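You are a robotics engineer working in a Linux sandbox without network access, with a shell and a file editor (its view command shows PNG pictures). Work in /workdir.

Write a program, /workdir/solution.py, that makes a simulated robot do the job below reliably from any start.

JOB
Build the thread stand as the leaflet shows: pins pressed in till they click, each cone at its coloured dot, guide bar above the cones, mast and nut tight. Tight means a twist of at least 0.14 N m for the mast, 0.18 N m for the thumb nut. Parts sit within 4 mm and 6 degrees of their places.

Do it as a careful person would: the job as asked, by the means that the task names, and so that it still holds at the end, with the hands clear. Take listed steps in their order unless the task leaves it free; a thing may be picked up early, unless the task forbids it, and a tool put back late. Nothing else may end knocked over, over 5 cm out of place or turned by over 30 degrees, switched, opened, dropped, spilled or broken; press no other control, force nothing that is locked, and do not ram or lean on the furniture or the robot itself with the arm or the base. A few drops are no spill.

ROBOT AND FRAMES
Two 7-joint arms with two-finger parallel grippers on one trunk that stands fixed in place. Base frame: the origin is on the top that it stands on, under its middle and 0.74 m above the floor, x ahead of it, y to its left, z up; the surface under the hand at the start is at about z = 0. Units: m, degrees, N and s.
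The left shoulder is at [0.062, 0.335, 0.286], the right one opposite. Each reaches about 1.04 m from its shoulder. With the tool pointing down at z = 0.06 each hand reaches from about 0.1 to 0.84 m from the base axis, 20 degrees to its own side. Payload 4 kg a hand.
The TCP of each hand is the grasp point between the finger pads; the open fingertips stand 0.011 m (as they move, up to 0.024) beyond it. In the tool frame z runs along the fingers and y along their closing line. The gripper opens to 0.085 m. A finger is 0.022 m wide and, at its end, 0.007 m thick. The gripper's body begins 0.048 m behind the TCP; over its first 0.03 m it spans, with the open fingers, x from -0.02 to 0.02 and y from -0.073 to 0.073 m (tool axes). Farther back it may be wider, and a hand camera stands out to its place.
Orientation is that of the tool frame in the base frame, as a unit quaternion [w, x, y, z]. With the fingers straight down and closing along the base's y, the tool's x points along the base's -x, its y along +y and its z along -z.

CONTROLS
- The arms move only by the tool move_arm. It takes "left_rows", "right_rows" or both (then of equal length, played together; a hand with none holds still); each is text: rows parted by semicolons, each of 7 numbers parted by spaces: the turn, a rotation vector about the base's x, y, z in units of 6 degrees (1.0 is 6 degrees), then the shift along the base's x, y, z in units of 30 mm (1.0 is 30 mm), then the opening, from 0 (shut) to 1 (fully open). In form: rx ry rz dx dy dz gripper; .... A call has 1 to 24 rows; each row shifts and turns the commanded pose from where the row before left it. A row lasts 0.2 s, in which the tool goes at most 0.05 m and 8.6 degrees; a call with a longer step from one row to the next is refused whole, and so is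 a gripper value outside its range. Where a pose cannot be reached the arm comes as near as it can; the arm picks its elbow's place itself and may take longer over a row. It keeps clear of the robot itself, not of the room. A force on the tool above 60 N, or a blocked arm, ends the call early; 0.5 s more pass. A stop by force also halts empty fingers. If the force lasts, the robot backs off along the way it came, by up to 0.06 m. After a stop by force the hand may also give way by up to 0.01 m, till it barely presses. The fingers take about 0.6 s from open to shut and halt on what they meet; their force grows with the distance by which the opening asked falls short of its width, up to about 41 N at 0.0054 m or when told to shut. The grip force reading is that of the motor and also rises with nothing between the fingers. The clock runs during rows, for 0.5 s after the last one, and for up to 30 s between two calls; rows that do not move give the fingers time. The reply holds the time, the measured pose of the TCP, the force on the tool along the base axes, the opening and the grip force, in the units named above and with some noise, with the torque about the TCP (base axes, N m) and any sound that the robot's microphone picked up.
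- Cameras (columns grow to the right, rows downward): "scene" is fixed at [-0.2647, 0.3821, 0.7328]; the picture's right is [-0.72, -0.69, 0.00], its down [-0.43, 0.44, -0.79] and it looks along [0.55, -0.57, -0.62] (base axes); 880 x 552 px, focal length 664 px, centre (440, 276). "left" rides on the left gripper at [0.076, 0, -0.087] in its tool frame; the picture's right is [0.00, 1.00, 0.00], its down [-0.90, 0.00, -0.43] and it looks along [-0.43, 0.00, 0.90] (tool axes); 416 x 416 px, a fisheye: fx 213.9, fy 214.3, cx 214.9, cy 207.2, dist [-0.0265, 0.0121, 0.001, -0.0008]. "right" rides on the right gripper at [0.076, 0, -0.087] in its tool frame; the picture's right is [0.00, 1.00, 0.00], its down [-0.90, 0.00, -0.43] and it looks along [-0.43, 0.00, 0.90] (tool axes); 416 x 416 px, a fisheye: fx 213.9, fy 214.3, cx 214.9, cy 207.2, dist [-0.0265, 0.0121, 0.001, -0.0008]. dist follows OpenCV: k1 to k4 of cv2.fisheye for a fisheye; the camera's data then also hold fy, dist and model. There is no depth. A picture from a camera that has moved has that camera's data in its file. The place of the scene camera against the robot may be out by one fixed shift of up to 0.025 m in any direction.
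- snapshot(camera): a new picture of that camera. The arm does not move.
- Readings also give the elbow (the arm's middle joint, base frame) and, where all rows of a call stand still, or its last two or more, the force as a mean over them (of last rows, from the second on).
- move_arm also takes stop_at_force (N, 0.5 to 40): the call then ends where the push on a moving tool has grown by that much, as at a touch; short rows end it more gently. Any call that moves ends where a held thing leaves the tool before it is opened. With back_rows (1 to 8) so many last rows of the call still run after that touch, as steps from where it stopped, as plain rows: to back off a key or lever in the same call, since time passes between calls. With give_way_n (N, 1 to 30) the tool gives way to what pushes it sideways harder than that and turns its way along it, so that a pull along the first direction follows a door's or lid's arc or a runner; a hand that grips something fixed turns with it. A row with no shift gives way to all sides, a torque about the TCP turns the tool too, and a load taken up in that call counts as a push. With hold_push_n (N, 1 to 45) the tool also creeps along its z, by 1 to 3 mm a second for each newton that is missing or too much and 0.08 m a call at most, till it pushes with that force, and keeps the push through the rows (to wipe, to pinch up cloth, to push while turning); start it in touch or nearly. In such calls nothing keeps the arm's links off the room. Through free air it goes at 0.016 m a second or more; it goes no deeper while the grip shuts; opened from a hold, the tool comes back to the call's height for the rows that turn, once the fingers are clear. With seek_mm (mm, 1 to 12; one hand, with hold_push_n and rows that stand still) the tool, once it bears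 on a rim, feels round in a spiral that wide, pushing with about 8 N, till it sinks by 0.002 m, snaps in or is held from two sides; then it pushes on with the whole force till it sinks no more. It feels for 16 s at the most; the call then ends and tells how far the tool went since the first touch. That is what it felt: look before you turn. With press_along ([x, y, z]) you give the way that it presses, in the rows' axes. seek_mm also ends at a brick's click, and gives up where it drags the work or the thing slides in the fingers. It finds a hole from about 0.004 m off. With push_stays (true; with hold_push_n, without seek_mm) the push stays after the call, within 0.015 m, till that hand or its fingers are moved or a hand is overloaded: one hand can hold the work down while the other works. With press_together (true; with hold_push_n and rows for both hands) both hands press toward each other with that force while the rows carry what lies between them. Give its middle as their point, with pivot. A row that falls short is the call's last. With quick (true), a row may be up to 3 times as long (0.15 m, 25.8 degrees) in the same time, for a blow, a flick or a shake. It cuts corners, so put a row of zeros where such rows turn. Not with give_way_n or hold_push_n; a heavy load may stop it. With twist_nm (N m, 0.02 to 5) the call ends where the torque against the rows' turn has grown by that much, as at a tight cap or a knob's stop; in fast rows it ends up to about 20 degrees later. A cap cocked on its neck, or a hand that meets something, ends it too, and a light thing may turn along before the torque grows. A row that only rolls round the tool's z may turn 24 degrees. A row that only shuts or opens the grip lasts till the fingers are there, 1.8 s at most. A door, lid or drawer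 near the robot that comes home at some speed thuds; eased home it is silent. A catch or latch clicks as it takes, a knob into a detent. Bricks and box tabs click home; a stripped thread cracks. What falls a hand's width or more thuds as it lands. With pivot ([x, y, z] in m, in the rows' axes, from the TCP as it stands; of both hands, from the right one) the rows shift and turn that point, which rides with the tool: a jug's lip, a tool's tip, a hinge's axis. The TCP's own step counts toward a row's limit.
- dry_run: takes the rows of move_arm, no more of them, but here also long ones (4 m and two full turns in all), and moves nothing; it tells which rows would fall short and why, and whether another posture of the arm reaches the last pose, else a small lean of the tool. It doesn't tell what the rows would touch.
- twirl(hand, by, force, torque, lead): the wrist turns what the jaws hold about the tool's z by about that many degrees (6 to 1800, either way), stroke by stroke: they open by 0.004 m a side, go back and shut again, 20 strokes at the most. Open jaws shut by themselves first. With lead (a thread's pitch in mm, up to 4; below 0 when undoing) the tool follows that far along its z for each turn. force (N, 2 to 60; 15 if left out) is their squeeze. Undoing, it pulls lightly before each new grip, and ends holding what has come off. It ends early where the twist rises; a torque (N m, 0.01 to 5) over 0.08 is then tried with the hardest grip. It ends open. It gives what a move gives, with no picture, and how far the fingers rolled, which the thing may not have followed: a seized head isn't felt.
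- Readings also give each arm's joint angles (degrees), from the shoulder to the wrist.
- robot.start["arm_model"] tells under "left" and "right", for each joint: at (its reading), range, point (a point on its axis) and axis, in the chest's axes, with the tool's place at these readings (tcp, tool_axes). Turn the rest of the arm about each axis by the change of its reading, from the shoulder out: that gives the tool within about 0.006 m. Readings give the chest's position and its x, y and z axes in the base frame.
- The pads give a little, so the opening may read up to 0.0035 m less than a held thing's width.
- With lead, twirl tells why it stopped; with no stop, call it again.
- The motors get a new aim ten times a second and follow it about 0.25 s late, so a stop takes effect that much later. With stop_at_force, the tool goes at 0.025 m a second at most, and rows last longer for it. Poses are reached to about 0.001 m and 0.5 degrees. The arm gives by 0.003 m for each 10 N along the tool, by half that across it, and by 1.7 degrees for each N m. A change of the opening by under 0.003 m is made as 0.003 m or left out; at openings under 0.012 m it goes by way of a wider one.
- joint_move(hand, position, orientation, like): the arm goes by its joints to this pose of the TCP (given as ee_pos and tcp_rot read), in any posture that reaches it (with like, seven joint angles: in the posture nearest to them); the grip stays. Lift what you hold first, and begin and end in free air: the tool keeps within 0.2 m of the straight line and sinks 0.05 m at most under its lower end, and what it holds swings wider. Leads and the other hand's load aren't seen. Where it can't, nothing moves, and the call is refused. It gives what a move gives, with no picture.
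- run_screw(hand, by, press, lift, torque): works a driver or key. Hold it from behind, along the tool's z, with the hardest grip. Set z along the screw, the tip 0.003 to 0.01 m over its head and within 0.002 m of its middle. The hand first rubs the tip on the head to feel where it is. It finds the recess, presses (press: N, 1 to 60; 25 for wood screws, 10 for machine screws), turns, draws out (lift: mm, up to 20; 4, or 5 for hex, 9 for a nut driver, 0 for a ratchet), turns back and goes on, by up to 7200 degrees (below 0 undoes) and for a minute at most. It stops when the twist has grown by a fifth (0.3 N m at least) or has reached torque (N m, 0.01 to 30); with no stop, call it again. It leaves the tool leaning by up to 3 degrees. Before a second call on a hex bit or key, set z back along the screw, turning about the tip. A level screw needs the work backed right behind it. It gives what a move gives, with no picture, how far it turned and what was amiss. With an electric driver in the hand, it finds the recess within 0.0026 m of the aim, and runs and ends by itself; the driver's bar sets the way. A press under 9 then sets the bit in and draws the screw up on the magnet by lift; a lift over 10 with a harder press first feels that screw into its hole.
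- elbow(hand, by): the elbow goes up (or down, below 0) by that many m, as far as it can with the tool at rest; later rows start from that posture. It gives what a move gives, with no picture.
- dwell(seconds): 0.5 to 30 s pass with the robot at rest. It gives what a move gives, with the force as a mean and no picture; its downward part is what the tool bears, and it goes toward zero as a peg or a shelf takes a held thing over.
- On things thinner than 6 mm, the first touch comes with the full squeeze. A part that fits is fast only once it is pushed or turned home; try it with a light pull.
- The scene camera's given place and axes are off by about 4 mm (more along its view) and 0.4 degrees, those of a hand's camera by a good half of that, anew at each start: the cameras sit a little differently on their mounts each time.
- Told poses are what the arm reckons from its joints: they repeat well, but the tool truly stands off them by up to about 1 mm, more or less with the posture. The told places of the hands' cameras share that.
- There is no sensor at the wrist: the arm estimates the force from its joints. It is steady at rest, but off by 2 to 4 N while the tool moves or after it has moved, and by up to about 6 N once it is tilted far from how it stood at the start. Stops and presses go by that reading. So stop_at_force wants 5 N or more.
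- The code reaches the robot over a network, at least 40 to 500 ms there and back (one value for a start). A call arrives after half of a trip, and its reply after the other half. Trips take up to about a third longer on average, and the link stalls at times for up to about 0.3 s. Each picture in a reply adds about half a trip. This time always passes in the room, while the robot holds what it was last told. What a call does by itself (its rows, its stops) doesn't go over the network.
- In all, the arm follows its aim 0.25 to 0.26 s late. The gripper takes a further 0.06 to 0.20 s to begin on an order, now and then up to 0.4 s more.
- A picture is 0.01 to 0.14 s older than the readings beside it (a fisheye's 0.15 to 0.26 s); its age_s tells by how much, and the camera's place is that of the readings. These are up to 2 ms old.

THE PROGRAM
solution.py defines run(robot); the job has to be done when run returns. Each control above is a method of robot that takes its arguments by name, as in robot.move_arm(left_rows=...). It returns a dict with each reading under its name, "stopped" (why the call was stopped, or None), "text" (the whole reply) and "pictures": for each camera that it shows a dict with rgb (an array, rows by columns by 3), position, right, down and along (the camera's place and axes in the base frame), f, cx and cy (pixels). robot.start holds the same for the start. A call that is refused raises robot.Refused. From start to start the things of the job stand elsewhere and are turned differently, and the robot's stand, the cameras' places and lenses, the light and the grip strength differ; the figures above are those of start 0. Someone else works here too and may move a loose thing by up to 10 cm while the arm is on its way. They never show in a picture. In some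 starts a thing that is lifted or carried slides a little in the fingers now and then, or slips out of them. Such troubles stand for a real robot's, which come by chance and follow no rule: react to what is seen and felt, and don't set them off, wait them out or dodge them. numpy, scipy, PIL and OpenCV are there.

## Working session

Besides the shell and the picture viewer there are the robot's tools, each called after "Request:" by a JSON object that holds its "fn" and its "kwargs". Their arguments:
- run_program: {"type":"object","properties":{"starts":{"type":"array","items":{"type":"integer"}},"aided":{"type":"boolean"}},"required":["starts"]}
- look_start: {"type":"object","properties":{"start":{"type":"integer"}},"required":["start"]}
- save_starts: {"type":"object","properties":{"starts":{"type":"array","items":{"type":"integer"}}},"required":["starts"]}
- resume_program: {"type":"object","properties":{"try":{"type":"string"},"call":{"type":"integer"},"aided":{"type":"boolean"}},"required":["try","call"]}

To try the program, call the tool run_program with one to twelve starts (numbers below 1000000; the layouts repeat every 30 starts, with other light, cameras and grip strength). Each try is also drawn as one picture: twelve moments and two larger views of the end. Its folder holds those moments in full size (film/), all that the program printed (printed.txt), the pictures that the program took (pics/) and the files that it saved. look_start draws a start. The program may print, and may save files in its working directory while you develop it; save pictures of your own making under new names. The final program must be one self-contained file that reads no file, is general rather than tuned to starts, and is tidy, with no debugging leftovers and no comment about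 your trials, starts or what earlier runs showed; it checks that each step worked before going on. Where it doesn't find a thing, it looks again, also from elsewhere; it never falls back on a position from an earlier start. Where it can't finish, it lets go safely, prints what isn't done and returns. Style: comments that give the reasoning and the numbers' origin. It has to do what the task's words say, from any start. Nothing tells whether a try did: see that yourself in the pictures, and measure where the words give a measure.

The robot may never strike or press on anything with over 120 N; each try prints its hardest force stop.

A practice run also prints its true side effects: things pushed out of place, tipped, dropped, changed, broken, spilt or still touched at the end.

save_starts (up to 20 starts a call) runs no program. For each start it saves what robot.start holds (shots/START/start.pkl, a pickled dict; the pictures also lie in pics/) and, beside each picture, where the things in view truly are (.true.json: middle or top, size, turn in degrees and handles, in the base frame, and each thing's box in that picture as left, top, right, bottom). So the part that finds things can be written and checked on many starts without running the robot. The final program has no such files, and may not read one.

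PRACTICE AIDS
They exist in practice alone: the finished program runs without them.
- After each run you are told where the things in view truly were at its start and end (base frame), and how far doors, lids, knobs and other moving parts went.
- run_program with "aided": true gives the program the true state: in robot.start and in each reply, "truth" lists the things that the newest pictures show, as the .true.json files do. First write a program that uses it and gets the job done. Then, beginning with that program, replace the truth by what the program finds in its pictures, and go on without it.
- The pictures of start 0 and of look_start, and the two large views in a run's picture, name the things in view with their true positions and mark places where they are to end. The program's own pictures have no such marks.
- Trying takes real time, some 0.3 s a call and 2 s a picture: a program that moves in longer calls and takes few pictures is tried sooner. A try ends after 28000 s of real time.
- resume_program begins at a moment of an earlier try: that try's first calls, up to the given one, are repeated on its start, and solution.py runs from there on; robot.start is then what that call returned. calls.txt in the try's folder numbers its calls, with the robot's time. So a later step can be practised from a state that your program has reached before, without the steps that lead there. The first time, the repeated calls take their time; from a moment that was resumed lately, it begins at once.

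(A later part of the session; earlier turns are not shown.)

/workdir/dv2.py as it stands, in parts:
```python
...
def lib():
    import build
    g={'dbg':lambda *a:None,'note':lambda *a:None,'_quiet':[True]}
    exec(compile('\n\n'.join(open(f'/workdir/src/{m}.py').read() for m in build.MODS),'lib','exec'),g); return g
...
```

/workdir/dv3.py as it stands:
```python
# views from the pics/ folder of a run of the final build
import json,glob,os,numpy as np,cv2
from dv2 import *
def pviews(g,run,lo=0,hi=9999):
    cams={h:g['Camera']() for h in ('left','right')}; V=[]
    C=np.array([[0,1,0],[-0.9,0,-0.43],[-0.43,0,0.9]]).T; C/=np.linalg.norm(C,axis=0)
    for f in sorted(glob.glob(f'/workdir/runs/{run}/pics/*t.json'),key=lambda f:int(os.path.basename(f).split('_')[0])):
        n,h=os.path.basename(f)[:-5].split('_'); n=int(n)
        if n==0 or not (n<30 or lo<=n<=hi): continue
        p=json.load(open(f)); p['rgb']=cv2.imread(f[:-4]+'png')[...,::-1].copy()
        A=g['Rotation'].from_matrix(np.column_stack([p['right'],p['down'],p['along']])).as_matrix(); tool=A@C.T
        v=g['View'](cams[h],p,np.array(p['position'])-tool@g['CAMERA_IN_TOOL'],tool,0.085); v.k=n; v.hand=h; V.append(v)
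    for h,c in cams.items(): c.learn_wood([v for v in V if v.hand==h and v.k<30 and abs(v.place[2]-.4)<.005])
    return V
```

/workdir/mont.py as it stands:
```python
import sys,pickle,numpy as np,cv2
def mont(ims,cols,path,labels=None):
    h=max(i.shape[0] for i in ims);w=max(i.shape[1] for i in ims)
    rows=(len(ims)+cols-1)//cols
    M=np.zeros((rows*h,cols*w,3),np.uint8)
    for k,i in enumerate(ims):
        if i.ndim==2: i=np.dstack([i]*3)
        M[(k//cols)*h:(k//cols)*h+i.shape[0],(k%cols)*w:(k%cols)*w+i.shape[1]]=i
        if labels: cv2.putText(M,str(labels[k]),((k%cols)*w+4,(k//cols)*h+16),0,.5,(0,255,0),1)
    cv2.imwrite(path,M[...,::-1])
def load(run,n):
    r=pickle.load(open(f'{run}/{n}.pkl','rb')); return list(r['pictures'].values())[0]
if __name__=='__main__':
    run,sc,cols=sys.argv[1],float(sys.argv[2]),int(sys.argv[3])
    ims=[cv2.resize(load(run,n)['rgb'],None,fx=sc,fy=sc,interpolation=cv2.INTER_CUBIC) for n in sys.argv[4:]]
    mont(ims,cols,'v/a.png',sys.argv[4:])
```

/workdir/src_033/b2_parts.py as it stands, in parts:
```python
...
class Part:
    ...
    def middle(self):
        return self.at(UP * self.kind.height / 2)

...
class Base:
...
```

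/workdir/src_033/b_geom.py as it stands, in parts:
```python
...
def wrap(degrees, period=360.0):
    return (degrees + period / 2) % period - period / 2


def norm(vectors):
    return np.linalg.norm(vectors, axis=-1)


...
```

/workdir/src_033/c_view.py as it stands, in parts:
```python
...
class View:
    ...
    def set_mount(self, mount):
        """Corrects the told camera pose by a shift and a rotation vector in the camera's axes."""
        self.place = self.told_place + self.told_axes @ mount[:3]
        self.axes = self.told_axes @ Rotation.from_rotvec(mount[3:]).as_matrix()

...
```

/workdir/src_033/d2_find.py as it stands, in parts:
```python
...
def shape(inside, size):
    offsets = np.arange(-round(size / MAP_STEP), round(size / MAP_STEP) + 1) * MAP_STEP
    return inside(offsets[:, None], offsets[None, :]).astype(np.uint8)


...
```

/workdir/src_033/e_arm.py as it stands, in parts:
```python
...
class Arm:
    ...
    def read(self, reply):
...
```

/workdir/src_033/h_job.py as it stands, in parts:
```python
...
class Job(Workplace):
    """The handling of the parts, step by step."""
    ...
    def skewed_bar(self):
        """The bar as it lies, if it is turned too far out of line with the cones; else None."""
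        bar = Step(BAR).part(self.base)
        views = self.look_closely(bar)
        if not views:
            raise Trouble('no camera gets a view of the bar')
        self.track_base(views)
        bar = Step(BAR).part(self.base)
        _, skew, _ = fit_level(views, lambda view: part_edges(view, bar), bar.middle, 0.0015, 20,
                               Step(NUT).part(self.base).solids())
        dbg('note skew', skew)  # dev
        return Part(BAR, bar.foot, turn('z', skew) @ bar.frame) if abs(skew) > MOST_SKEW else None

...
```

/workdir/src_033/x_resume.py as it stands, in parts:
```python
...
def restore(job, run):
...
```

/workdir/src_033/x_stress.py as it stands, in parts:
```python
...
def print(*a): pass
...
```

Request:
{"fn": "run_program", "kwargs": {"starts": [105,106,107,108,109,110,111,113,114,115], "aided": false}}

```text
start 105: the program ran to its end; ended at 1550 s after 792 calls; force stops 0; side effects: none; picture: runs/034_start105/film.png
truly, at the start (base frame, m): thread stand base middle [0.245, -0.235, 0.015], turned -90.0 degrees; cone seat middle [0.129, -0.237, 0.007], turned 84.0 degrees; thread cone middle [0.4, -0.666, 0.031], turned 145.0 degrees; spool cap middle [0.154, -0.139, 0.008], turned 82.0 degrees; cone seat middle [0.071, -0.153, 0.007], turned -69.0 degrees; thread cone middle [0.088, -0.434, 0.031], turned -117.0 degrees; spool cap middle [0.298, 0.068, 0.008], turned -136.0 degrees; cone seat middle [0.21, 0.006, 0.007], turned -53.0 degrees; thread cone middle [0.405, -0.503, 0.031], turned 26.0 degrees; spool cap middle [0.421, 0.019, 0.008], turned -97.0 degrees; cone seat middle [0.124, 0.081, 0.007], turned 4.0 degrees; thread cone middle [0.253, -0.462, 0.031], turned -120.0 degrees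; spool cap middle [0.118, -0.08, 0.008], turned -16.0 degrees; guide bar middle [0.315, -0.261, 0.006], turned -90.0 degrees; mast middle [0.401, -0.393, 0.098], turned -166.0 degrees; spool pin middle [0.429, -0.152, 0.053], turned 171.0 degrees
truly, at the end (base frame, m): thread stand base middle [0.245, -0.235, 0.015], turned -90.0 degrees; cone seat middle [0.245, -0.114, 0.023], turned 91.0 degrees; thread cone middle [0.244, -0.114, 0.06], turned 145.0 degrees; spool cap middle [0.244, -0.288, 0.099], turned 116.0 degrees; cone seat middle [0.246, -0.184, 0.023], turned -57.0 degrees; thread cone middle [0.244, -0.184, 0.06], turned 45.0 degrees; spool cap middle [0.244, -0.358, 0.099], turned -131.0 degrees; cone seat middle [0.246, -0.287, 0.023], turned -52.0 degrees; thread cone middle [0.245, -0.288, 0.06], turned 109.0 degrees; spool cap middle [0.244, -0.183, 0.099], turned -102.0 degrees; cone seat middle [0.244, -0.358, 0.023], turned -14.0 degrees; thread cone middle [0.245, -0.358, 0.06], turned -65.0 degrees; spool cap middle [0.245, -0.114, 0.099], turned 7.0 degrees; guide bar middle [0.245, -0.236, 0.172], turned -89.0 degrees; mast middle [0.245, -0.235, 0.102], turned -122.0 degrees; spool pin middle [0.245, -0.183, 0.064], turned 146.0 degrees
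The thread stand is built.

start 106: the program ran to its end; ended at 1604 s after 802 calls; force stops 0; side effects: none; picture: runs/034_start106/film.png
truly, at the start (base frame, m): thread stand base middle [0.26, -0.131, 0.015], turned -92.0 degrees; cone seat middle [0.425, 0.116, 0.007], turned -68.0 degrees; thread cone middle [0.287, -0.519, 0.031], turned -96.0 degrees; spool cap middle [0.344, 0.097, 0.008], turned 5.0 degrees; cone seat middle [0.099, -0.099, 0.007], turned 89.0 degrees; thread cone middle [0.217, -0.327, 0.031], turned -90.0 degrees; spool cap middle [0.259, 0.127, 0.008], turned 23.0 degrees; cone seat middle [0.089, 0.192, 0.007], turned 160.0 degrees; thread cone middle [0.281, -0.434, 0.031], turned -178.0 degrees; spool cap middle [0.186, 0.124, 0.008], turned 152.0 degrees; cone seat middle [0.167, -0.014, 0.007], turned 99.0 degrees; thread cone middle [0.185, -0.436, 0.031], turned -96.0 degrees; spool cap middle [0.147, -0.292, 0.008], turned 87.0 degrees; guide bar middle [0.332, -0.22, 0.006], turned -90.0 degrees; mast middle [0.396, -0.31, 0.098], turned -172.0 degrees; spool pin middle [0.389, -0.058, 0.053], turned -170.0 degrees
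truly, at the end (base frame, m): thread stand base middle [0.26, -0.131, 0.015], turned -92.0 degrees; cone seat middle [0.262, -0.079, 0.023], turned -130.0 degrees; thread cone middle [0.264, -0.01, 0.06], turned 40.0 degrees; spool cap middle [0.257, -0.183, 0.099], turned 8.0 degrees; cone seat middle [0.257, -0.183, 0.023], turned 57.0 degrees; thread cone middle [0.262, -0.079, 0.06], turned -80.0 degrees; spool cap middle [0.264, -0.009, 0.099], turned -15.0 degrees; cone seat middle [0.265, -0.008, 0.023], turned -89.0 degrees; thread cone middle [0.258, -0.183, 0.06], turned -138.0 degrees; spool cap middle [0.262, -0.078, 0.099], turned 108.0 degrees; cone seat middle [0.256, -0.254, 0.023], turned 68.0 degrees; thread cone middle [0.255, -0.253, 0.06], turned -103.0 degrees; spool cap middle [0.255, -0.254, 0.099], turned 103.0 degrees; guide bar middle [0.26, -0.131, 0.172], turned -90.0 degrees; mast middle [0.26, -0.131, 0.102], turned -94.0 degrees; spool pin middle [0.258, -0.183, 0.064], turned -168.0 degrees
The thread stand is built.

start 107: the program ran to its end; ended at 1770 s after 832 calls; force stops 0; side effects: none; picture: runs/034_start107/film.png
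truly, at the start (base frame, m): thread stand base middle [0.281, -0.171, 0.015], turned -87.0 degrees; cone seat middle [0.211, 0.032, 0.007], turned -102.0 degrees; thread cone middle [0.471, -0.522, 0.031], turned 176.0 degrees; spool cap middle [0.335, 0.072, 0.008], turned 137.0 degrees; cone seat middle [0.14, 0.045, 0.007], turned -81.0 degrees; thread cone middle [0.3, -0.393, 0.031], turned -112.0 degrees; spool cap middle [0.166, -0.09, 0.008], turned 38.0 degrees; cone seat middle [0.096, -0.136, 0.007], turned 118.0 degrees; thread cone middle [0.315, -0.51, 0.031], turned -57.0 degrees; spool cap middle [0.398, 0.017, 0.008], turned -8.0 degrees; cone seat middle [0.081, 0.135, 0.007], turned -155.0 degrees; thread cone middle [0.192, -0.444, 0.031], turned -72.0 degrees; spool cap middle [0.415, 0.112, 0.008], turned -154.0 degrees; guide bar middle [0.382, -0.277, 0.006], turned -91.0 degrees; mast middle [0.45, -0.325, 0.098], turned -178.0 degrees; spool pin middle [0.434, -0.096, 0.053], turned -180.0 degrees
truly, at the end (base frame, m): thread stand base middle [0.281, -0.172, 0.015], turned -87.0 degrees; cone seat middle [0.274, -0.049, 0.023], turned -111.0 degrees; thread cone middle [0.275, -0.049, 0.06], turned -127.0 degrees; spool cap middle [0.284, -0.224, 0.099], turned 159.0 degrees; cone seat middle [0.277, -0.119, 0.023], turned -77.0 degrees; thread cone middle [0.278, -0.12, 0.06], turned -126.0 degrees; spool cap middle [0.274, -0.05, 0.099], turned 66.0 degrees; cone seat middle [0.289, -0.293, 0.023], turned 156.0 degrees; thread cone middle [0.285, -0.224, 0.06], turned 15.0 degrees; spool cap middle [0.278, -0.119, 0.099], turned -28.0 degrees; cone seat middle [0.284, -0.224, 0.023], turned -129.0 degrees; thread cone middle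 [0.289, -0.294, 0.06], turned -116.0 degrees; spool cap middle [0.288, -0.294, 0.099], turned -127.0 degrees; guide bar middle [0.281, -0.172, 0.172], turned -87.0 degrees; mast middle [0.281, -0.172, 0.102], turned -109.0 degrees; spool pin middle [0.284, -0.224, 0.064], turned 178.0 degrees
seat at socket 2: the seat is no longer where it was
The thread stand is built.

start 108: the program ran to its end; ended at 1988 s after 873 calls; force stops 0; side effects: none; picture: runs/034_start108/film.png
truly, at the start (base frame, m): thread stand base middle [0.235, -0.195, 0.015], turned -92.0 degrees; cone seat middle [0.104, -0.219, 0.007], turned 51.0 degrees; thread cone middle [0.401, -0.596, 0.031], turned 130.0 degrees; spool cap middle [0.363, 0.094, 0.008], turned -91.0 degrees; cone seat middle [0.249, 0.126, 0.007], turned 17.0 degrees; thread cone middle [0.174, -0.452, 0.031], turned -59.0 degrees; spool cap middle [0.265, 0.059, 0.008], turned 115.0 degrees; cone seat middle [0.126, 0.121, 0.007], turned 29.0 degrees; thread cone middle [0.407, -0.478, 0.031], turned -40.0 degrees; spool cap middle [0.1, -0.027, 0.008], turned 26.0 degrees; cone seat middle [0.327, -0.003, 0.007], turned 90.0 degrees; thread cone middle [0.273, -0.529, 0.031], turned 44.0 degrees; spool cap middle [0.487, 0.131, 0.008], turned 35.0 degrees; guide bar middle [0.324, -0.262, 0.006], turned -89.0 degrees; mast middle [0.405, -0.342, 0.098], turned -170.0 degrees; spool pin middle [0.413, -0.102, 0.053], turned 175.0 degrees
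truly, at the end (base frame, m): thread stand base middle [0.235, -0.195, 0.015], turned -92.0 degrees; cone seat middle [0.237, -0.143, 0.023], turned -5.0 degrees; thread cone middle [0.238, -0.073, 0.06], turned -159.0 degrees; spool cap middle [0.233, -0.248, 0.099], turned -159.0 degrees; cone seat middle [0.239, -0.072, 0.023], turned -153.0 degrees; thread cone middle [0.237, -0.142, 0.06], turned 47.0 degrees; spool cap middle [0.236, -0.143, 0.099], turned 27.0 degrees; cone seat middle [0.23, -0.317, 0.023], turned 5.0 degrees; thread cone middle [0.232, -0.247, 0.06], turned 60.0 degrees; spool cap middle [0.231, -0.317, 0.099], turned 67.0 degrees; cone seat middle [0.232, -0.247, 0.023], turned 118.0 degrees; thread cone middle [0.231, -0.317, 0.06], turned -18.0 degrees; spool cap middle [0.239, -0.073, 0.099], turned -44.0 degrees; guide bar middle [0.234, -0.194, 0.172], turned -92.0 degrees; mast middle [0.235, -0.195, 0.102], turned -128.0 degrees; spool pin middle [0.237, -0.143, 0.064], turned 170.0 degrees
seat at socket 4: the part slipped out of the fingers
red cone at socket 1: the part slipped in the fingers
The thread stand is built.

start 109: the program ran to its end; ended at 1924 s after 852 calls; force stops 0; side effects: none; picture: runs/034_start109/film.png
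truly, at the start (base frame, m): thread stand base middle [0.214, -0.074, 0.015], turned 101.0 degrees; cone seat middle [0.218, 0.137, 0.007], turned -90.0 degrees; thread cone middle [0.31, -0.49, 0.031], turned -30.0 degrees; spool cap middle [0.345, 0.247, 0.008], turned 84.0 degrees; cone seat middle [0.148, 0.156, 0.007], turned -82.0 degrees; thread cone middle [0.184, -0.279, 0.031], turned -22.0 degrees; spool cap middle [0.135, 0.276, 0.008], turned 143.0 degrees; cone seat middle [0.315, 0.148, 0.007], turned 123.0 degrees; thread cone middle [0.349, -0.381, 0.031], turned -129.0 degrees; spool cap middle [0.333, 0.016, 0.008], turned -79.0 degrees; cone seat middle [0.402, 0.115, 0.007], turned 77.0 degrees; thread cone middle [0.216, -0.372, 0.031], turned -25.0 degrees; spool cap middle [0.387, 0.016, 0.008], turned -90.0 degrees; guide bar middle [0.363, -0.157, 0.006], turned -90.0 degrees; mast middle [0.442, -0.248, 0.098], turned 177.0 degrees; spool pin middle [0.454, 0.004, 0.053], turned 178.0 degrees
truly, at the end (base frame, m): thread stand base middle [0.214, -0.074, 0.015], turned 101.0 degrees; cone seat middle [0.192, 0.047, 0.023], turned -80.0 degrees; thread cone middle [0.237, -0.194, 0.06], turned -73.0 degrees; spool cap middle [0.236, -0.194, 0.099], turned -24.0 degrees; cone seat middle [0.237, -0.195, 0.023], turned -125.0 degrees; thread cone middle [0.225, -0.125, 0.06], turned -60.0 degrees; spool cap middle [0.191, 0.046, 0.099], turned 148.0 degrees; cone seat middle [0.205, -0.023, 0.023], turned -178.0 degrees; thread cone middle [0.204, -0.023, 0.06], turned -70.0 degrees; spool cap middle [0.223, -0.126, 0.099], turned 10.0 degrees; cone seat middle [0.223, -0.125, 0.023], turned 21.0 degrees; thread cone middle [0.191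, 0.046, 0.06], turned -122.0 degrees; spool cap middle [0.205, -0.024, 0.099], turned -90.0 degrees; guide bar middle [0.213, -0.074, 0.172], turned -76.0 degrees; mast middle [0.214, -0.074, 0.102], turned -121.0 degrees; spool pin middle [0.224, -0.125, 0.065], turned 177.0 degrees
seat at socket 3: the seat is no longer where it was
bar: the part slipped out of the fingers
The thread stand is built.

start 110: the program ran to its end; ended at 2048 s after 975 calls; force stops 0; side effects: none; picture: runs/034_start110/film.png
truly, at the start (base frame, m): thread stand base middle [0.298, -0.154, 0.015], turned -89.0 degrees; cone seat middle [0.076, -0.094, 0.007], turned -150.0 degrees; thread cone middle [0.418, -0.575, 0.031], turned 46.0 degrees; spool cap middle [0.119, 0.161, 0.008], turned -50.0 degrees; cone seat middle [0.179, -0.004, 0.007], turned -158.0 degrees; thread cone middle [0.314, -0.409, 0.031], turned -69.0 degrees; spool cap middle [0.18, -0.127, 0.008], turned 78.0 degrees; cone seat middle [0.338, 0.057, 0.007], turned -146.0 degrees; thread cone middle [0.394, -0.485, 0.031], turned -2.0 degrees; spool cap middle [0.381, -0.076, 0.008], turned -151.0 degrees; cone seat middle [0.217, 0.088, 0.007], turned 96.0 degrees; thread cone middle [0.252, -0.514, 0.031], turned 170.0 degrees; spool cap middle [0.209, -0.184, 0.008], turned -141.0 degrees; guide bar middle [0.382, -0.27, 0.006], turned -90.0 degrees; mast middle [0.461, -0.346, 0.098], turned 165.0 degrees; spool pin middle [0.455, -0.038, 0.053], turned 179.0 degrees
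truly, at the end (base frame, m): thread stand base middle [0.298, -0.154, 0.015], turned -89.0 degrees; cone seat middle [0.297, -0.032, 0.023], turned -78.0 degrees; thread cone middle [0.297, -0.032, 0.06], turned 77.0 degrees; spool cap middle [0.299, -0.207, 0.099], turned -63.0 degrees; cone seat middle [0.3, -0.276, 0.023], turned 128.0 degrees; thread cone middle [0.299, -0.102, 0.06], turned 27.0 degrees; spool cap middle [0.296, -0.033, 0.099], turned 84.0 degrees; cone seat middle [0.3, -0.207, 0.023], turned -109.0 degrees; thread cone middle [0.298, -0.206, 0.06], turned 95.0 degrees; spool cap middle [0.297, -0.102, 0.099], turned -132.0 degrees; cone seat middle [0.298, -0.102, 0.023], turned 25.0 degrees; thread cone middle [0.299, -0.277, 0.06], turned 132.0 degrees; spool cap middle [0.3, -0.277, 0.099], turned -99.0 degrees; guide bar middle [0.298, -0.155, 0.172], turned -90.0 degrees; mast middle [0.298, -0.154, 0.102], turned -146.0 degrees; spool pin middle [0.299, -0.206, 0.064], turned 173.0 degrees
yellow cone at socket 2: the part slipped out of the fingers
blue cone at socket 4: the part slipped out of the fingers
The thread stand is built.

start 111: the program ran to its end; ended at 2191 s after 1021 calls; force stops 0; side effects: none; picture: runs/034_start111/film.png
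truly, at the start (base frame, m): thread stand base middle [0.304, -0.186, 0.015], turned -87.0 degrees; cone seat middle [0.109, -0.096, 0.007], turned -85.0 degrees; thread cone middle [0.243, -0.568, 0.031], turned 49.0 degrees; spool cap middle [0.35, 0.117, 0.008], turned -27.0 degrees; cone seat middle [0.106, 0.04, 0.007], turned -95.0 degrees; thread cone middle [0.333, -0.403, 0.031], turned -91.0 degrees; spool cap middle [0.425, 0.14, 0.008], turned 30.0 degrees; cone seat middle [0.353, 0.034, 0.007], turned 150.0 degrees; thread cone middle [0.444, -0.471, 0.031], turned 69.0 degrees; spool cap middle [0.143, -0.216, 0.008], turned -84.0 degrees; cone seat middle [0.462, 0.048, 0.007], turned -52.0 degrees; thread cone middle [0.159, -0.358, 0.031], turned 121.0 degrees; spool cap middle [0.208, -0.045, 0.008], turned 89.0 degrees; guide bar middle [0.385, -0.285, 0.006], turned -89.0 degrees; mast middle [0.467, -0.337, 0.098], turned 172.0 degrees; spool pin middle [0.463, -0.101, 0.053], turned 172.0 degrees
truly, at the end (base frame, m): thread stand base middle [0.304, -0.187, 0.015], turned -87.0 degrees; cone seat middle [0.298, -0.065, 0.023], turned -46.0 degrees; thread cone middle [0.297, -0.065, 0.06], turned 88.0 degrees; spool cap middle [0.297, -0.064, 0.099], turned -28.0 degrees; cone seat middle [0.309, -0.309, 0.023], turned -158.0 degrees; thread cone middle [0.3, -0.135, 0.06], turned -92.0 degrees; spool cap middle [0.306, -0.239, 0.099], turned 33.0 degrees; cone seat middle [0.307, -0.239, 0.023], turned -174.0 degrees; thread cone middle [0.306, -0.24, 0.06], turned 150.0 degrees; spool cap middle [0.309, -0.309, 0.099], turned -45.0 degrees; cone seat middle [0.302, -0.135, 0.023], turned -73.0 degrees; thread cone middle [0.31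, -0.309, 0.06], turned 174.0 degrees; spool cap middle [0.301, -0.135, 0.099], turned 112.0 degrees; guide bar middle [0.304, -0.187, 0.172], turned -84.0 degrees; mast middle [0.304, -0.187, 0.102], turned -122.0 degrees; spool pin middle [0.306, -0.239, 0.064], turned 171.0 degrees
seat at socket 3: the seat is no longer where it was
seat at socket 4: the part slipped out of the fingers
yellow cone at socket 2: the part slipped out of the fingers
blue cone at socket 4: the part slipped out of the fingers
The thread stand is built.

start 113: the program ran to its end; ended at 1678 s after 773 calls; force stops 0; side effects: none; picture: runs/034_start113/film.png
truly, at the start (base frame, m): thread stand base middle [0.31, -0.187, 0.015], turned -90.0 degrees; cone seat middle [0.213, 0.014, 0.007], turned -82.0 degrees; thread cone middle [0.428, -0.553, 0.031], turned -82.0 degrees; spool cap middle [0.283, 0.05, 0.008], turned 44.0 degrees; cone seat middle [0.133, 0.146, 0.007], turned 77.0 degrees; thread cone middle [0.221, -0.382, 0.031], turned -51.0 degrees; spool cap middle [0.545, 0.14, 0.008], turned 0.0 degrees; cone seat middle [0.367, 0.025, 0.007], turned -61.0 degrees; thread cone middle [0.443, -0.437, 0.031], turned -101.0 degrees; spool cap middle [0.152, -0.226, 0.008], turned -28.0 degrees; cone seat middle [0.272, 0.123, 0.007], turned -34.0 degrees; thread cone middle [0.31, -0.485, 0.031], turned -113.0 degrees; spool cap middle [0.092, -0.12, 0.008], turned 42.0 degrees; guide bar middle [0.382, -0.27, 0.006], turned -90.0 degrees; mast middle [0.443, -0.317, 0.098], turned -174.0 degrees; spool pin middle [0.442, -0.088, 0.053], turned 177.0 degrees
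truly, at the end (base frame, m): thread stand base middle [0.31, -0.187, 0.015], turned -90.0 degrees; cone seat middle [0.31, -0.134, 0.023], turned -136.0 degrees; thread cone middle [0.31, -0.066, 0.06], turned -46.0 degrees; spool cap middle [0.31, -0.135, 0.099], turned 8.0 degrees; cone seat middle [0.31, -0.308, 0.023], turned 71.0 degrees; thread cone middle [0.311, -0.135, 0.06], turned -9.0 degrees; spool cap middle [0.31, -0.065, 0.099], turned -72.0 degrees; cone seat middle [0.31, -0.065, 0.023], turned -97.0 degrees; thread cone middle [0.311, -0.239, 0.06], turned -36.0 degrees; spool cap middle [0.31, -0.309, 0.099], turned -10.0 degrees; cone seat middle [0.311, -0.238, 0.023], turned 26.0 degrees; thread cone middle [0.31, -0.308, 0.06], turned -65.0 degrees; spool cap middle [0.31, -0.239, 0.099], turned 103.0 degrees; guide bar middle [0.31, -0.187, 0.172], turned -88.0 degrees; mast middle [0.31, -0.187, 0.102], turned -171.0 degrees; spool pin middle [0.31, -0.239, 0.064], turned 171.0 degrees
The thread stand is built.

start 114: the program ran to its end; ended at 2545 s after 1041 calls; force stops 0; side effects: none; picture: runs/034_start114/film.png
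truly, at the start (base frame, m): thread stand base middle [0.286, -0.216, 0.015], turned -85.0 degrees; cone seat middle [0.16, -0.234, 0.007], turned -179.0 degrees; thread cone middle [0.202, -0.61, 0.031], turned -41.0 degrees; spool cap middle [0.29, -0.018, 0.008], turned 46.0 degrees; cone seat middle [0.102, -0.016, 0.007], turned -125.0 degrees; thread cone middle [0.151, -0.437, 0.031], turned 131.0 degrees; spool cap middle [0.413, 0.109, 0.008], turned -108.0 degrees; cone seat middle [0.294, 0.108, 0.007], turned 160.0 degrees; thread cone middle [0.421, -0.454, 0.031], turned -67.0 degrees; spool cap middle [0.551, 0.133, 0.008], turned -61.0 degrees; cone seat middle [0.202, 0.111, 0.007], turned 66.0 degrees; thread cone middle [0.339, -0.484, 0.031], turned -13.0 degrees; spool cap middle [0.187, -0.138, 0.008], turned 24.0 degrees; guide bar middle [0.382, -0.261, 0.006], turned -92.0 degrees; mast middle [0.452, -0.355, 0.098], turned 164.0 degrees; spool pin middle [0.451, -0.098, 0.053], turned 179.0 degrees
truly, at the end (base frame, m): thread stand base middle [0.286, -0.217, 0.015], turned -85.0 degrees; cone seat middle [0.28, -0.165, 0.023], turned 134.0 degrees; thread cone middle [0.274, -0.096, 0.06], turned 34.0 degrees; spool cap middle [0.281, -0.167, 0.099], turned -23.0 degrees; cone seat middle [0.275, -0.096, 0.023], turned 28.0 degrees; thread cone middle [0.281, -0.166, 0.06], turned -85.0 degrees; spool cap middle [0.29, -0.269, 0.099], turned -63.0 degrees; cone seat middle [0.297, -0.339, 0.023], turned -108.0 degrees; thread cone middle [0.29, -0.269, 0.06], turned 4.0 degrees; spool cap middle [0.274, -0.097, 0.099], turned -160.0 degrees; cone seat middle [0.291, -0.269, 0.023], turned 102.0 degrees; thread cone middle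 [0.296, -0.339, 0.06], turned 22.0 degrees; spool cap middle [0.061, -0.008, 0.008], turned -146.0 degrees; guide bar middle [0.382, -0.261, 0.006], turned -92.0 degrees; mast middle [0.286, -0.217, 0.102], turned -140.0 degrees; spool pin middle [0.297, -0.339, 0.064], turned 143.0 degrees
seat at socket 3: the part slipped out of the fingers
cap at socket 1: the part slipped out of the fingers
cap at socket 4: no loose cap is in view
cap at socket 4: no hand gets at the cap
cap at socket 4: no hand gets at the cap
cap at socket 4: no hand gets at the cap
cap at socket 4: no hand gets at the cap
cap at socket 4: no hand gets at the cap
cap at socket 4: no hand gets at the cap
cap at socket 4: no hand gets at the cap
cap at socket 4: no hand gets at the cap
cap at socket 4: no hand gets at the cap
Stopped: the cap at socket 4 failed 10 times. Not done: cap at socket 4, bar, nut.

start 115: the program ran to its end; ended at 2962 s after 1337 calls; force stops 0; side effects: none; picture: runs/034_start115/film.png
truly, at the start (base frame, m): thread stand base middle [0.288, -0.198, 0.015], turned -87.0 degrees; cone seat middle [0.228, 0.068, 0.007], turned -95.0 degrees; thread cone middle [0.235, -0.562, 0.031], turned 176.0 degrees; spool cap middle [0.129, 0.021, 0.008], turned -134.0 degrees; cone seat middle [0.325, 0.014, 0.007], turned -64.0 degrees; thread cone middle [0.141, -0.433, 0.031], turned -150.0 degrees; spool cap middle [0.382, 0.12, 0.008], turned 176.0 degrees; cone seat middle [0.128, -0.138, 0.007], turned -23.0 degrees; thread cone middle [0.373, -0.439, 0.031], turned -81.0 degrees; spool cap middle [0.133, -0.068, 0.008], turned -58.0 degrees; cone seat middle [0.146, 0.18, 0.007], turned 107.0 degrees; thread cone middle [0.158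, -0.333, 0.031], turned 127.0 degrees; spool cap middle [0.479, 0.141, 0.008], turned 173.0 degrees; guide bar middle [0.381, -0.25, 0.006], turned -90.0 degrees; mast middle [0.462, -0.334, 0.098], turned -174.0 degrees; spool pin middle [0.479, -0.105, 0.053], turned 173.0 degrees
truly, at the end (base frame, m): thread stand base middle [0.29, -0.198, 0.015], turned -87.0 degrees; cone seat middle [0.283, -0.075, 0.023], turned -111.0 degrees; thread cone middle [0.283, -0.076, 0.06], turned -132.0 degrees; spool cap middle [0.297, -0.32, 0.099], turned -47.0 degrees; cone seat middle [0.294, -0.249, 0.023], turned -43.0 degrees; thread cone middle [0.287, -0.145, 0.06], turned -17.0 degrees; spool cap middle [0.288, -0.146, 0.099], turned 91.0 degrees; cone seat middle [0.288, -0.145, 0.023], turned -14.0 degrees; thread cone middle [0.294, -0.249, 0.06], turned -17.0 degrees; spool cap middle [0.293, -0.25, 0.099], turned -79.0 degrees; cone seat middle [0.298, -0.32, 0.023], turned 166.0 degrees; thread cone middle [0.298, -0.32, 0.06], turned 77.0 degrees; spool cap middle [0.283, -0.076, 0.099], turned -180.0 degrees; guide bar middle [0.29, -0.197, 0.172], turned -91.0 degrees; mast middle [0.29, -0.198, 0.102], turned -167.0 degrees; spool pin middle [0.297, -0.32, 0.065], turned 138.0 degrees
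pin at socket 3: the part slipped out of the fingers
pin at socket 3: it is not in its socket
pin at socket 3: the fingers did not close on the pin
pin at socket 3: the fingers did not close on the pin
pin at socket 3: it does not go on
seat at socket 2: the part slipped out of the fingers
seat at socket 2: the seat is no longer where it was
seat at socket 1: the part slipped out of the fingers
cap at socket 2: it does not go on
nut: the bar is not above the cones
nut: the bar is not above the cones
The thread stand is built.
```

```bash
cd /workdir; ls runs/034_start115 runs/034_start115/film; ls runs/034_start115/pics/*.png | wc -l; python3 - <<'E'
import glob,cv2,os
from mont import mont
ims=[];lab=[]
for d in sorted(glob.glob('runs/034_*')):
    f=sorted(glob.glob(d+'/pics/*t.png'),key=lambda f:int(os.path.basename(f).split('_')[0]))
    ims.append(cv2.resize(cv2.imread(f[-2])[20:340,48:368,::-1],(330,330))); lab.append(d[-3:])
mont(ims,5,'v/a.png',lab)
E
```

```text
runs/034_start115:
calls.txt
film
film.png
pics
printed.txt
solution.py

runs/034_start115/film:
00_0s.png
01_70s.png
02_124s.png
03_216s.png
04_436s.png
05_705s.png
06_1033s.png
07_1273s.png
08_1573s.png
09_2051s.png
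10_2524s.png
11_2962s.png
236
```

View /workdir/runs/034_start115/film.png

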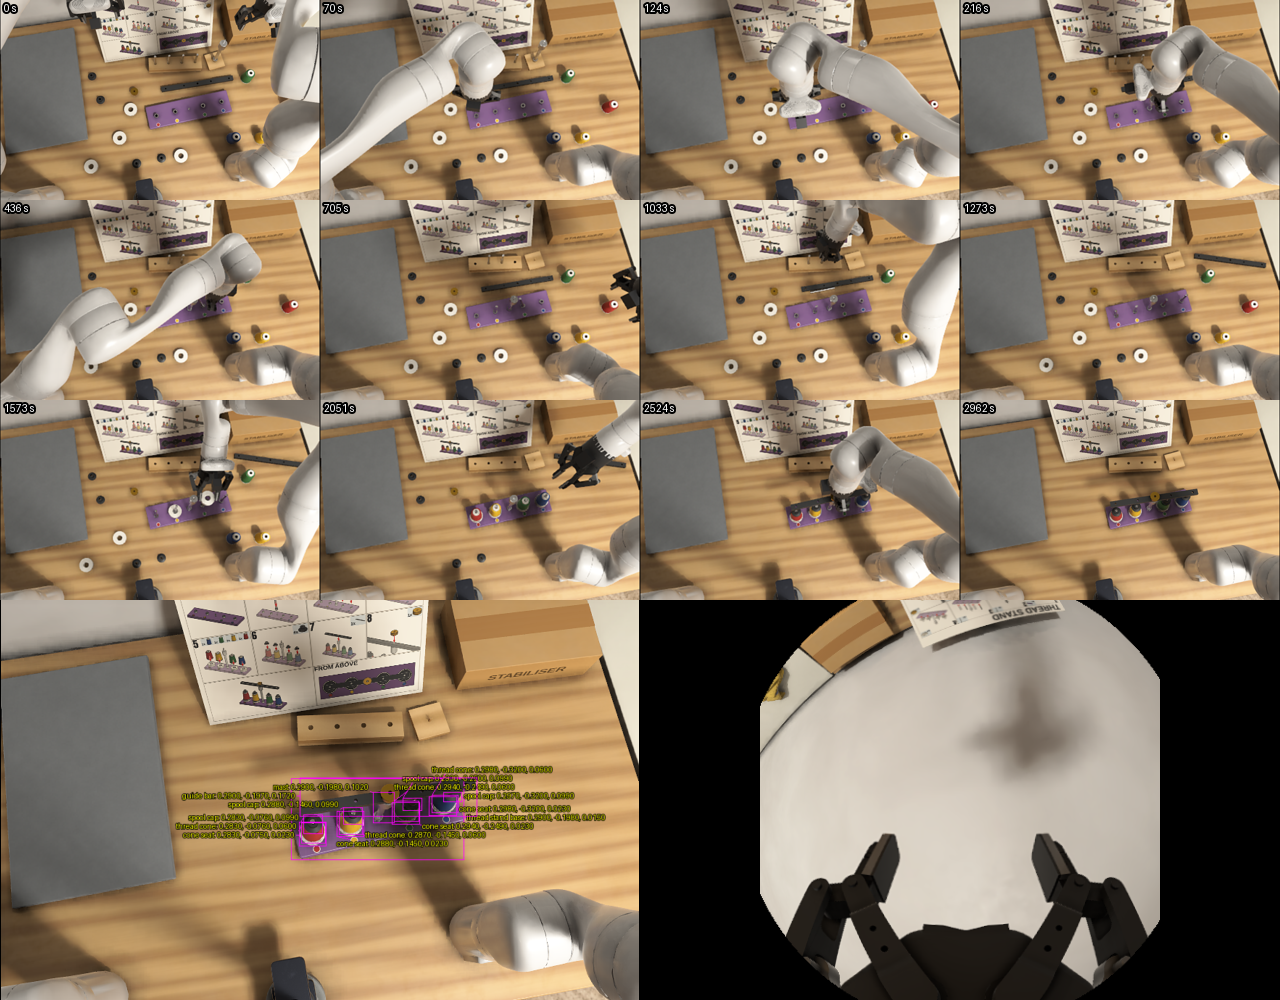

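```bash
cd /workdir && cat > ends.py <<'E'
import glob,cv2,os,sys,numpy as np
from mont import mont
ims=[];lab=[]
for d in sorted(glob.glob(f'runs/{sys.argv[1]}_*')):
    im=cv2.imread(sorted(glob.glob(d+'/film/*.png'))[-1])[...,::-1]; f=im.astype(int)
    m=np.uint8((f[...,2]>f[...,1]+15)&(f[...,0]>f[...,1]+10)); m[:int(.27*len(m))]=0; m=cv2.dilate(m,np.ones((15,15),np.uint8))
    n,_,st,c=cv2.connectedComponentsWithStats(m); i=1+st[1:,4].argmax(); x,y=st[i,0]+st[i,2]/2,st[i,1]+st[i,3]/2-len(m)*.03; s=2.0*880/im.shape[1]*0.72
    ims.append(cv2.warpAffine(im,np.array([[s,0,220-s*x],[0,s,140-s*y]]),(440,280),flags=cv2.INTER_CUBIC)); lab.append(d[-3:])
while len(ims)%3: ims.append(ims[0]*0); lab.append('')
mont(ims,3,'v/a.png',lab)
E
python3 ends.py 034
```

```text
(no output)
```

View /workdir/v/a.png

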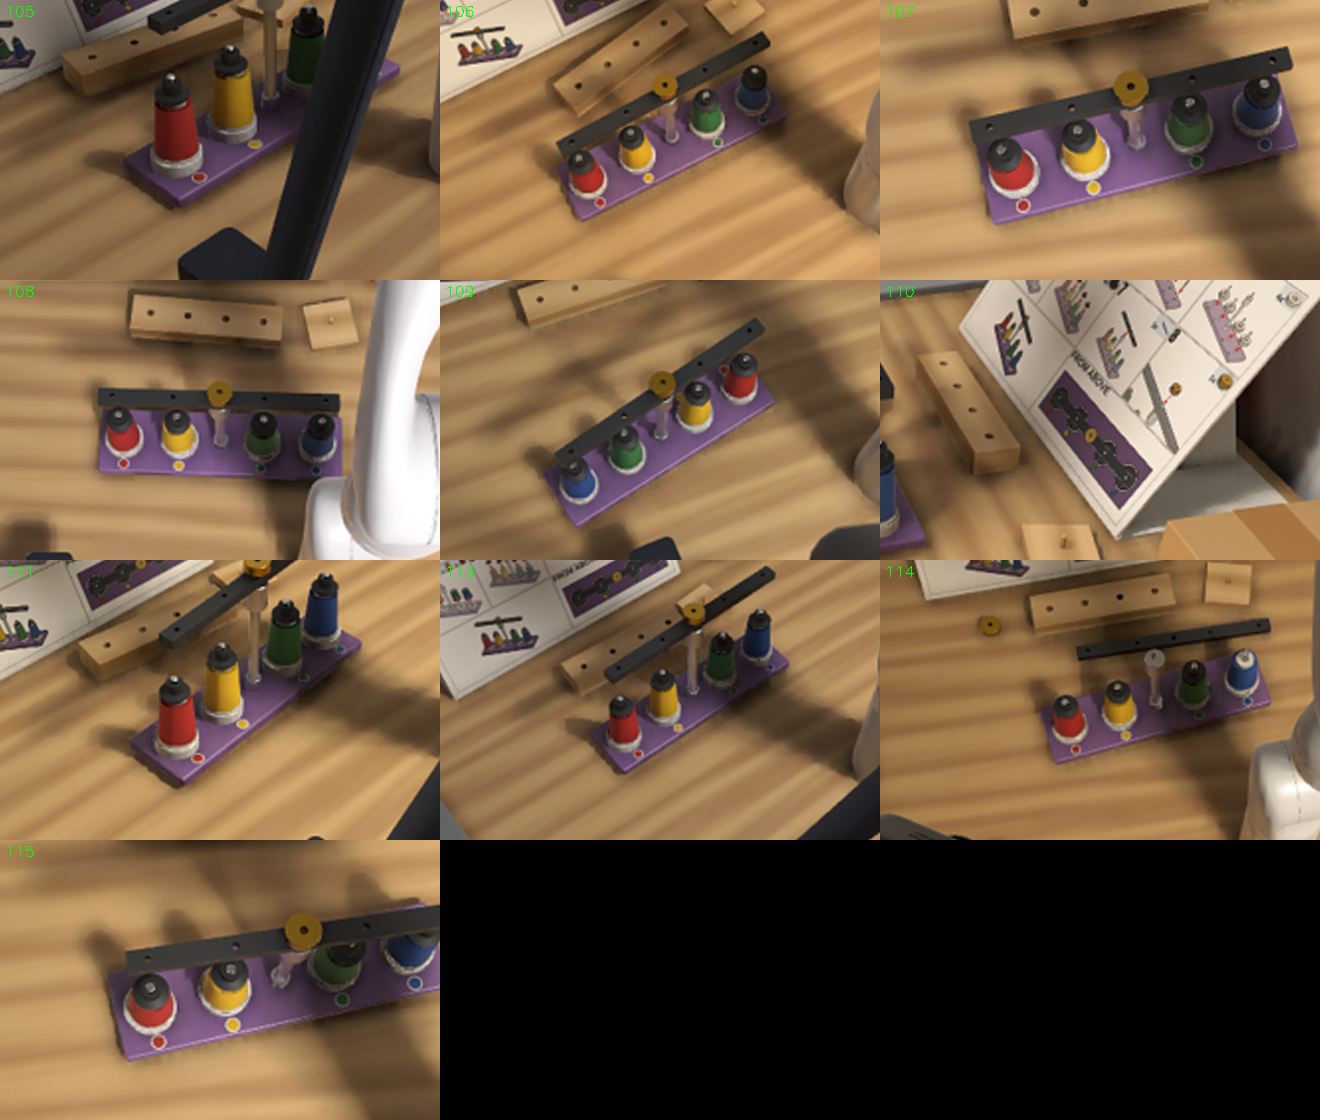

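```bash
cd /workdir && python3 - <<'E'
import glob,cv2,os
from mont import mont
ims=[];lab=[]
for s in (105,110):
    d=f'runs/034_start{s}'
    ims.append(cv2.resize(cv2.imread(sorted(glob.glob(d+'/film/*.png'))[-1])[...,::-1],(660,416))); lab.append(str(s))
    f=sorted(glob.glob(d+'/pics/*t.png'),key=lambda f:int(os.path.basename(f).split('_')[0]))
    ims.append(cv2.copyMakeBorder(cv2.imread(f[-2])[...,::-1],0,0,122,122,0)); lab.append(str(s))
mont(ims,2,'v/a.png',lab)
E
cat > /tmp/sk.py <<'E'
import sys; sys.path.insert(0,'/workdir')
from dv3 import *
from multiprocessing import Pool
T={105:(0.245,-0.235,-90,-89),106:(0.26,-0.131,-92,-90),107:(0.281,-0.172,-87,-87),108:(0.235,-0.195,-92,-92),109:(0.214,-0.074,101,104),110:(0.298,-0.154,-89,-90),111:(0.304,-0.187,-87,-84),113:(0.31,-0.187,-90,-88),115:(0.29,-0.198,-87,-91)}
def one(s):
    g=lib(); exec(open('/workdir/src/x_resume.py').read(),g); globals().update({k:v for k,v in g.items() if not k.startswith('__') and k!='T'})
    r=dv.rec('runs/020_start63',0)
    class R:
        Refused=KeyError
        start=r['read']
    run=f'034_start{s}'; job=Job(R); job.take_stock=lambda S:None; restore(job,run)
    calls=[l.split() for l in open(f'runs/{run}/calls.txt')]; n=len(calls)
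    V=[v for v in pviews(g,run,n-(260 if s==115 else 130)) if v.k>30]
    for v in V: v.camera=job.arms[v.hand].camera; v.set_mount(v.camera.mount)
    x,y,yaw,by=T[s]; base=Base(np.array([x,y,0]),job.base.yaw+wrap(yaw-job.base.yaw,180)); out=[]
    C=[v for v in V if abs(norm(v.place[:2]-base.middle[:2])-0.09)<0.005 and min(abs(v.place[2]-0.178-h) for h in (0.125,0.19,0.28))<0.004]
    for i in range(0,len(C)-2,3):
        views=C[i:i+3]; job.base=base; job.done=job.steps[:-1] if i==0 else job.steps; job.look_closely=lambda p:views; g['MOST_SKEW']=-1
        try: b=job.skewed_bar(); out.append((views[0].k,round(float(wrap(b.yaw-job.base.yaw,180)),1)))
        except Exception as e: out.append(str(e))
    return s,by-yaw,out
if __name__=='__main__':
    for r in Pool(3).map(one,T): print(r)
E
time python3 /tmp/sk.py; grep -h "note skew\|=====" runs/02[014]*/log.txt | grep -A1 "===== bar\|===== nut" | grep -v "^--" | tr '\n' ' ' | sed 's/===== bar/\n/g; s/note skew//g; s/===== nut//g' | tr '\n' '|'
```

```text
(105, 1, [(757, -0.1)])
(106, 2, [(768, 0.2), (851, 2.4)])
(107, 0, [(806, -0.3), (885, -0.5)])
(108, 0, [(816, 0.5), (858, 0.4)])
(109, 3, [(737, -0.5), (835, -0.3)])
(110, -1, [(949, -0.3), (1031, -0.7)])
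(111, 3, [(1005, 0.0), (1077, 2.8)])
(113, 2, [(743, -0.1), (824, 2.0)])
(115, -4, [(1223, 0.1), (1302, -5.1), (1350, -6.7), (1397, -4.2)])
| ===== mast | ===== mast | ===== mast | ===== mast |   -0.5093 0.4094 |   0.2443 |  ===== mast |   10.7874 |  ===== mast |   -13.4516 |  -0.3716   -0.472 |  0.1679   0.37 |  0.1025   1.6367 |   -6.9275 |  -8.7917  ===== mast |  0.3842   1.7154 |  0.3817   1.641 |  0.0337   1.787 |  0.3059   -0.2706 
real	0m49.547s
user	1m32.631s
sys	0m1.825s
```

View /workdir/v/a.png

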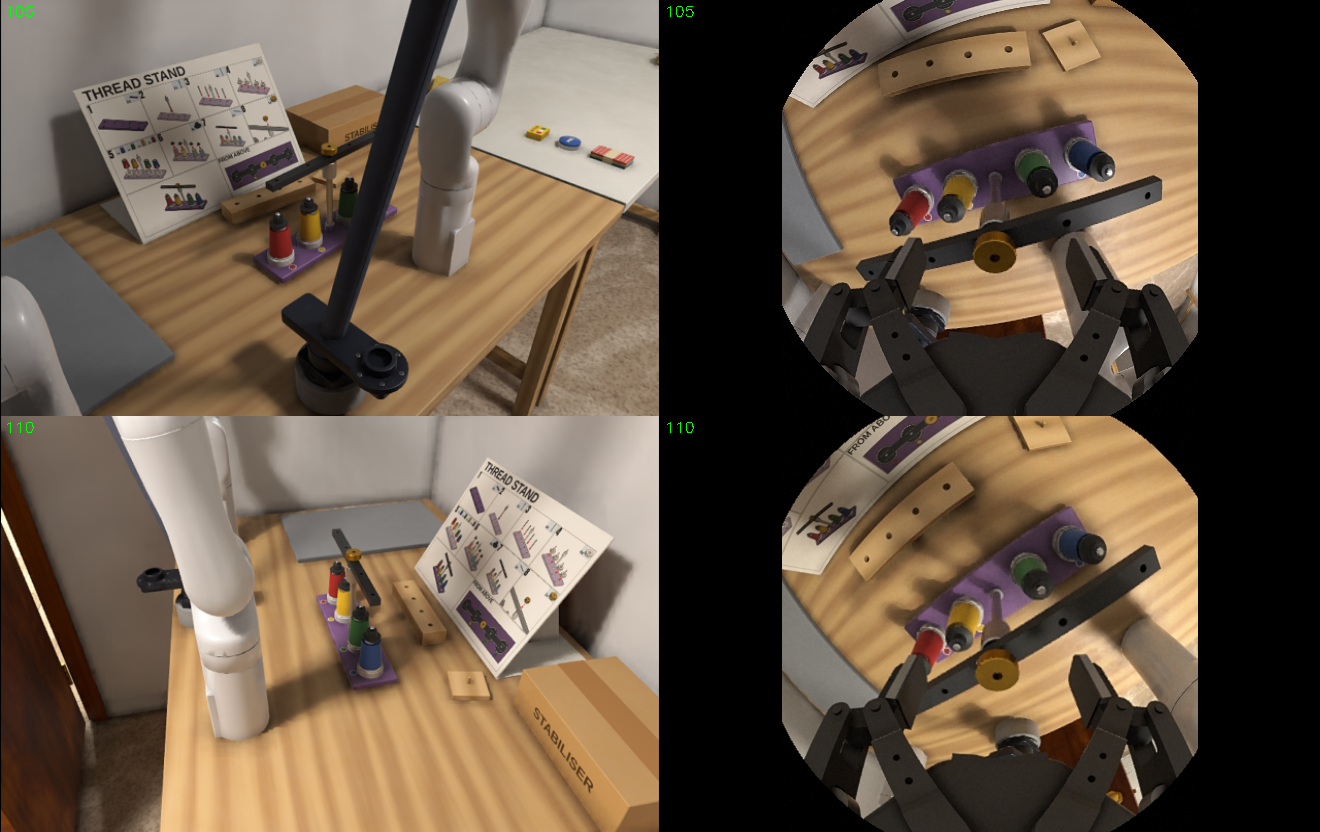

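```bash
cd /workdir && cmp solution.py tools/solution_033.py && echo same && wc solution.py && ls src && wc -l src/*.py && python3 -c "import ast;ast.parse(open('solution.py').read())" && grep -n "open(\|truth\|imwrite\|np.save\|pickle" solution.py | head; ls; ls runs 2>/dev/null | tail
```

```text
same
  2397  15284 119989 solution.py
a_head.py
b2_parts.py
b_geom.py
c_view.py
d2_find.py
d_fit.py
e_arm.py
f_plan.py
g_place.py
h_job.py
x_drop.py
x_elbow.py
x_faults.py
x_resume.py
x_stress.py
x_surv2.py
x_survey.py
z_dev.py
    32 src/a_head.py
   186 src/b2_parts.py
   200 src/b_geom.py
   152 src/c_view.py
   262 src/d2_find.py
   296 src/d_fit.py
   162 src/e_arm.py
   288 src/f_plan.py
   299 src/g_place.py
   554 src/h_job.py
    53 src/x_drop.py
    22 src/x_elbow.py
    82 src/x_faults.py
    35 src/x_resume.py
    45 src/x_stress.py
     5 src/x_surv2.py
    52 src/x_survey.py
    45 src/z_dev.py
  2770 total
__pycache__
build.py
cam0.py
core0.py
crop.py
dv.py
dv2.py
dv3.py
ends.py
lay.py
lg.py
mont.py
ov.py
pics
resume.json
runs
shots
solution.py
src
src_018
src_020
src_021
src_024
src_025
src_033
st.py
start0
tools
v
034_start105
034_start106
034_start107
034_start108
034_start109
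034_start110
034_start111
034_start113
034_start114
034_start115
```

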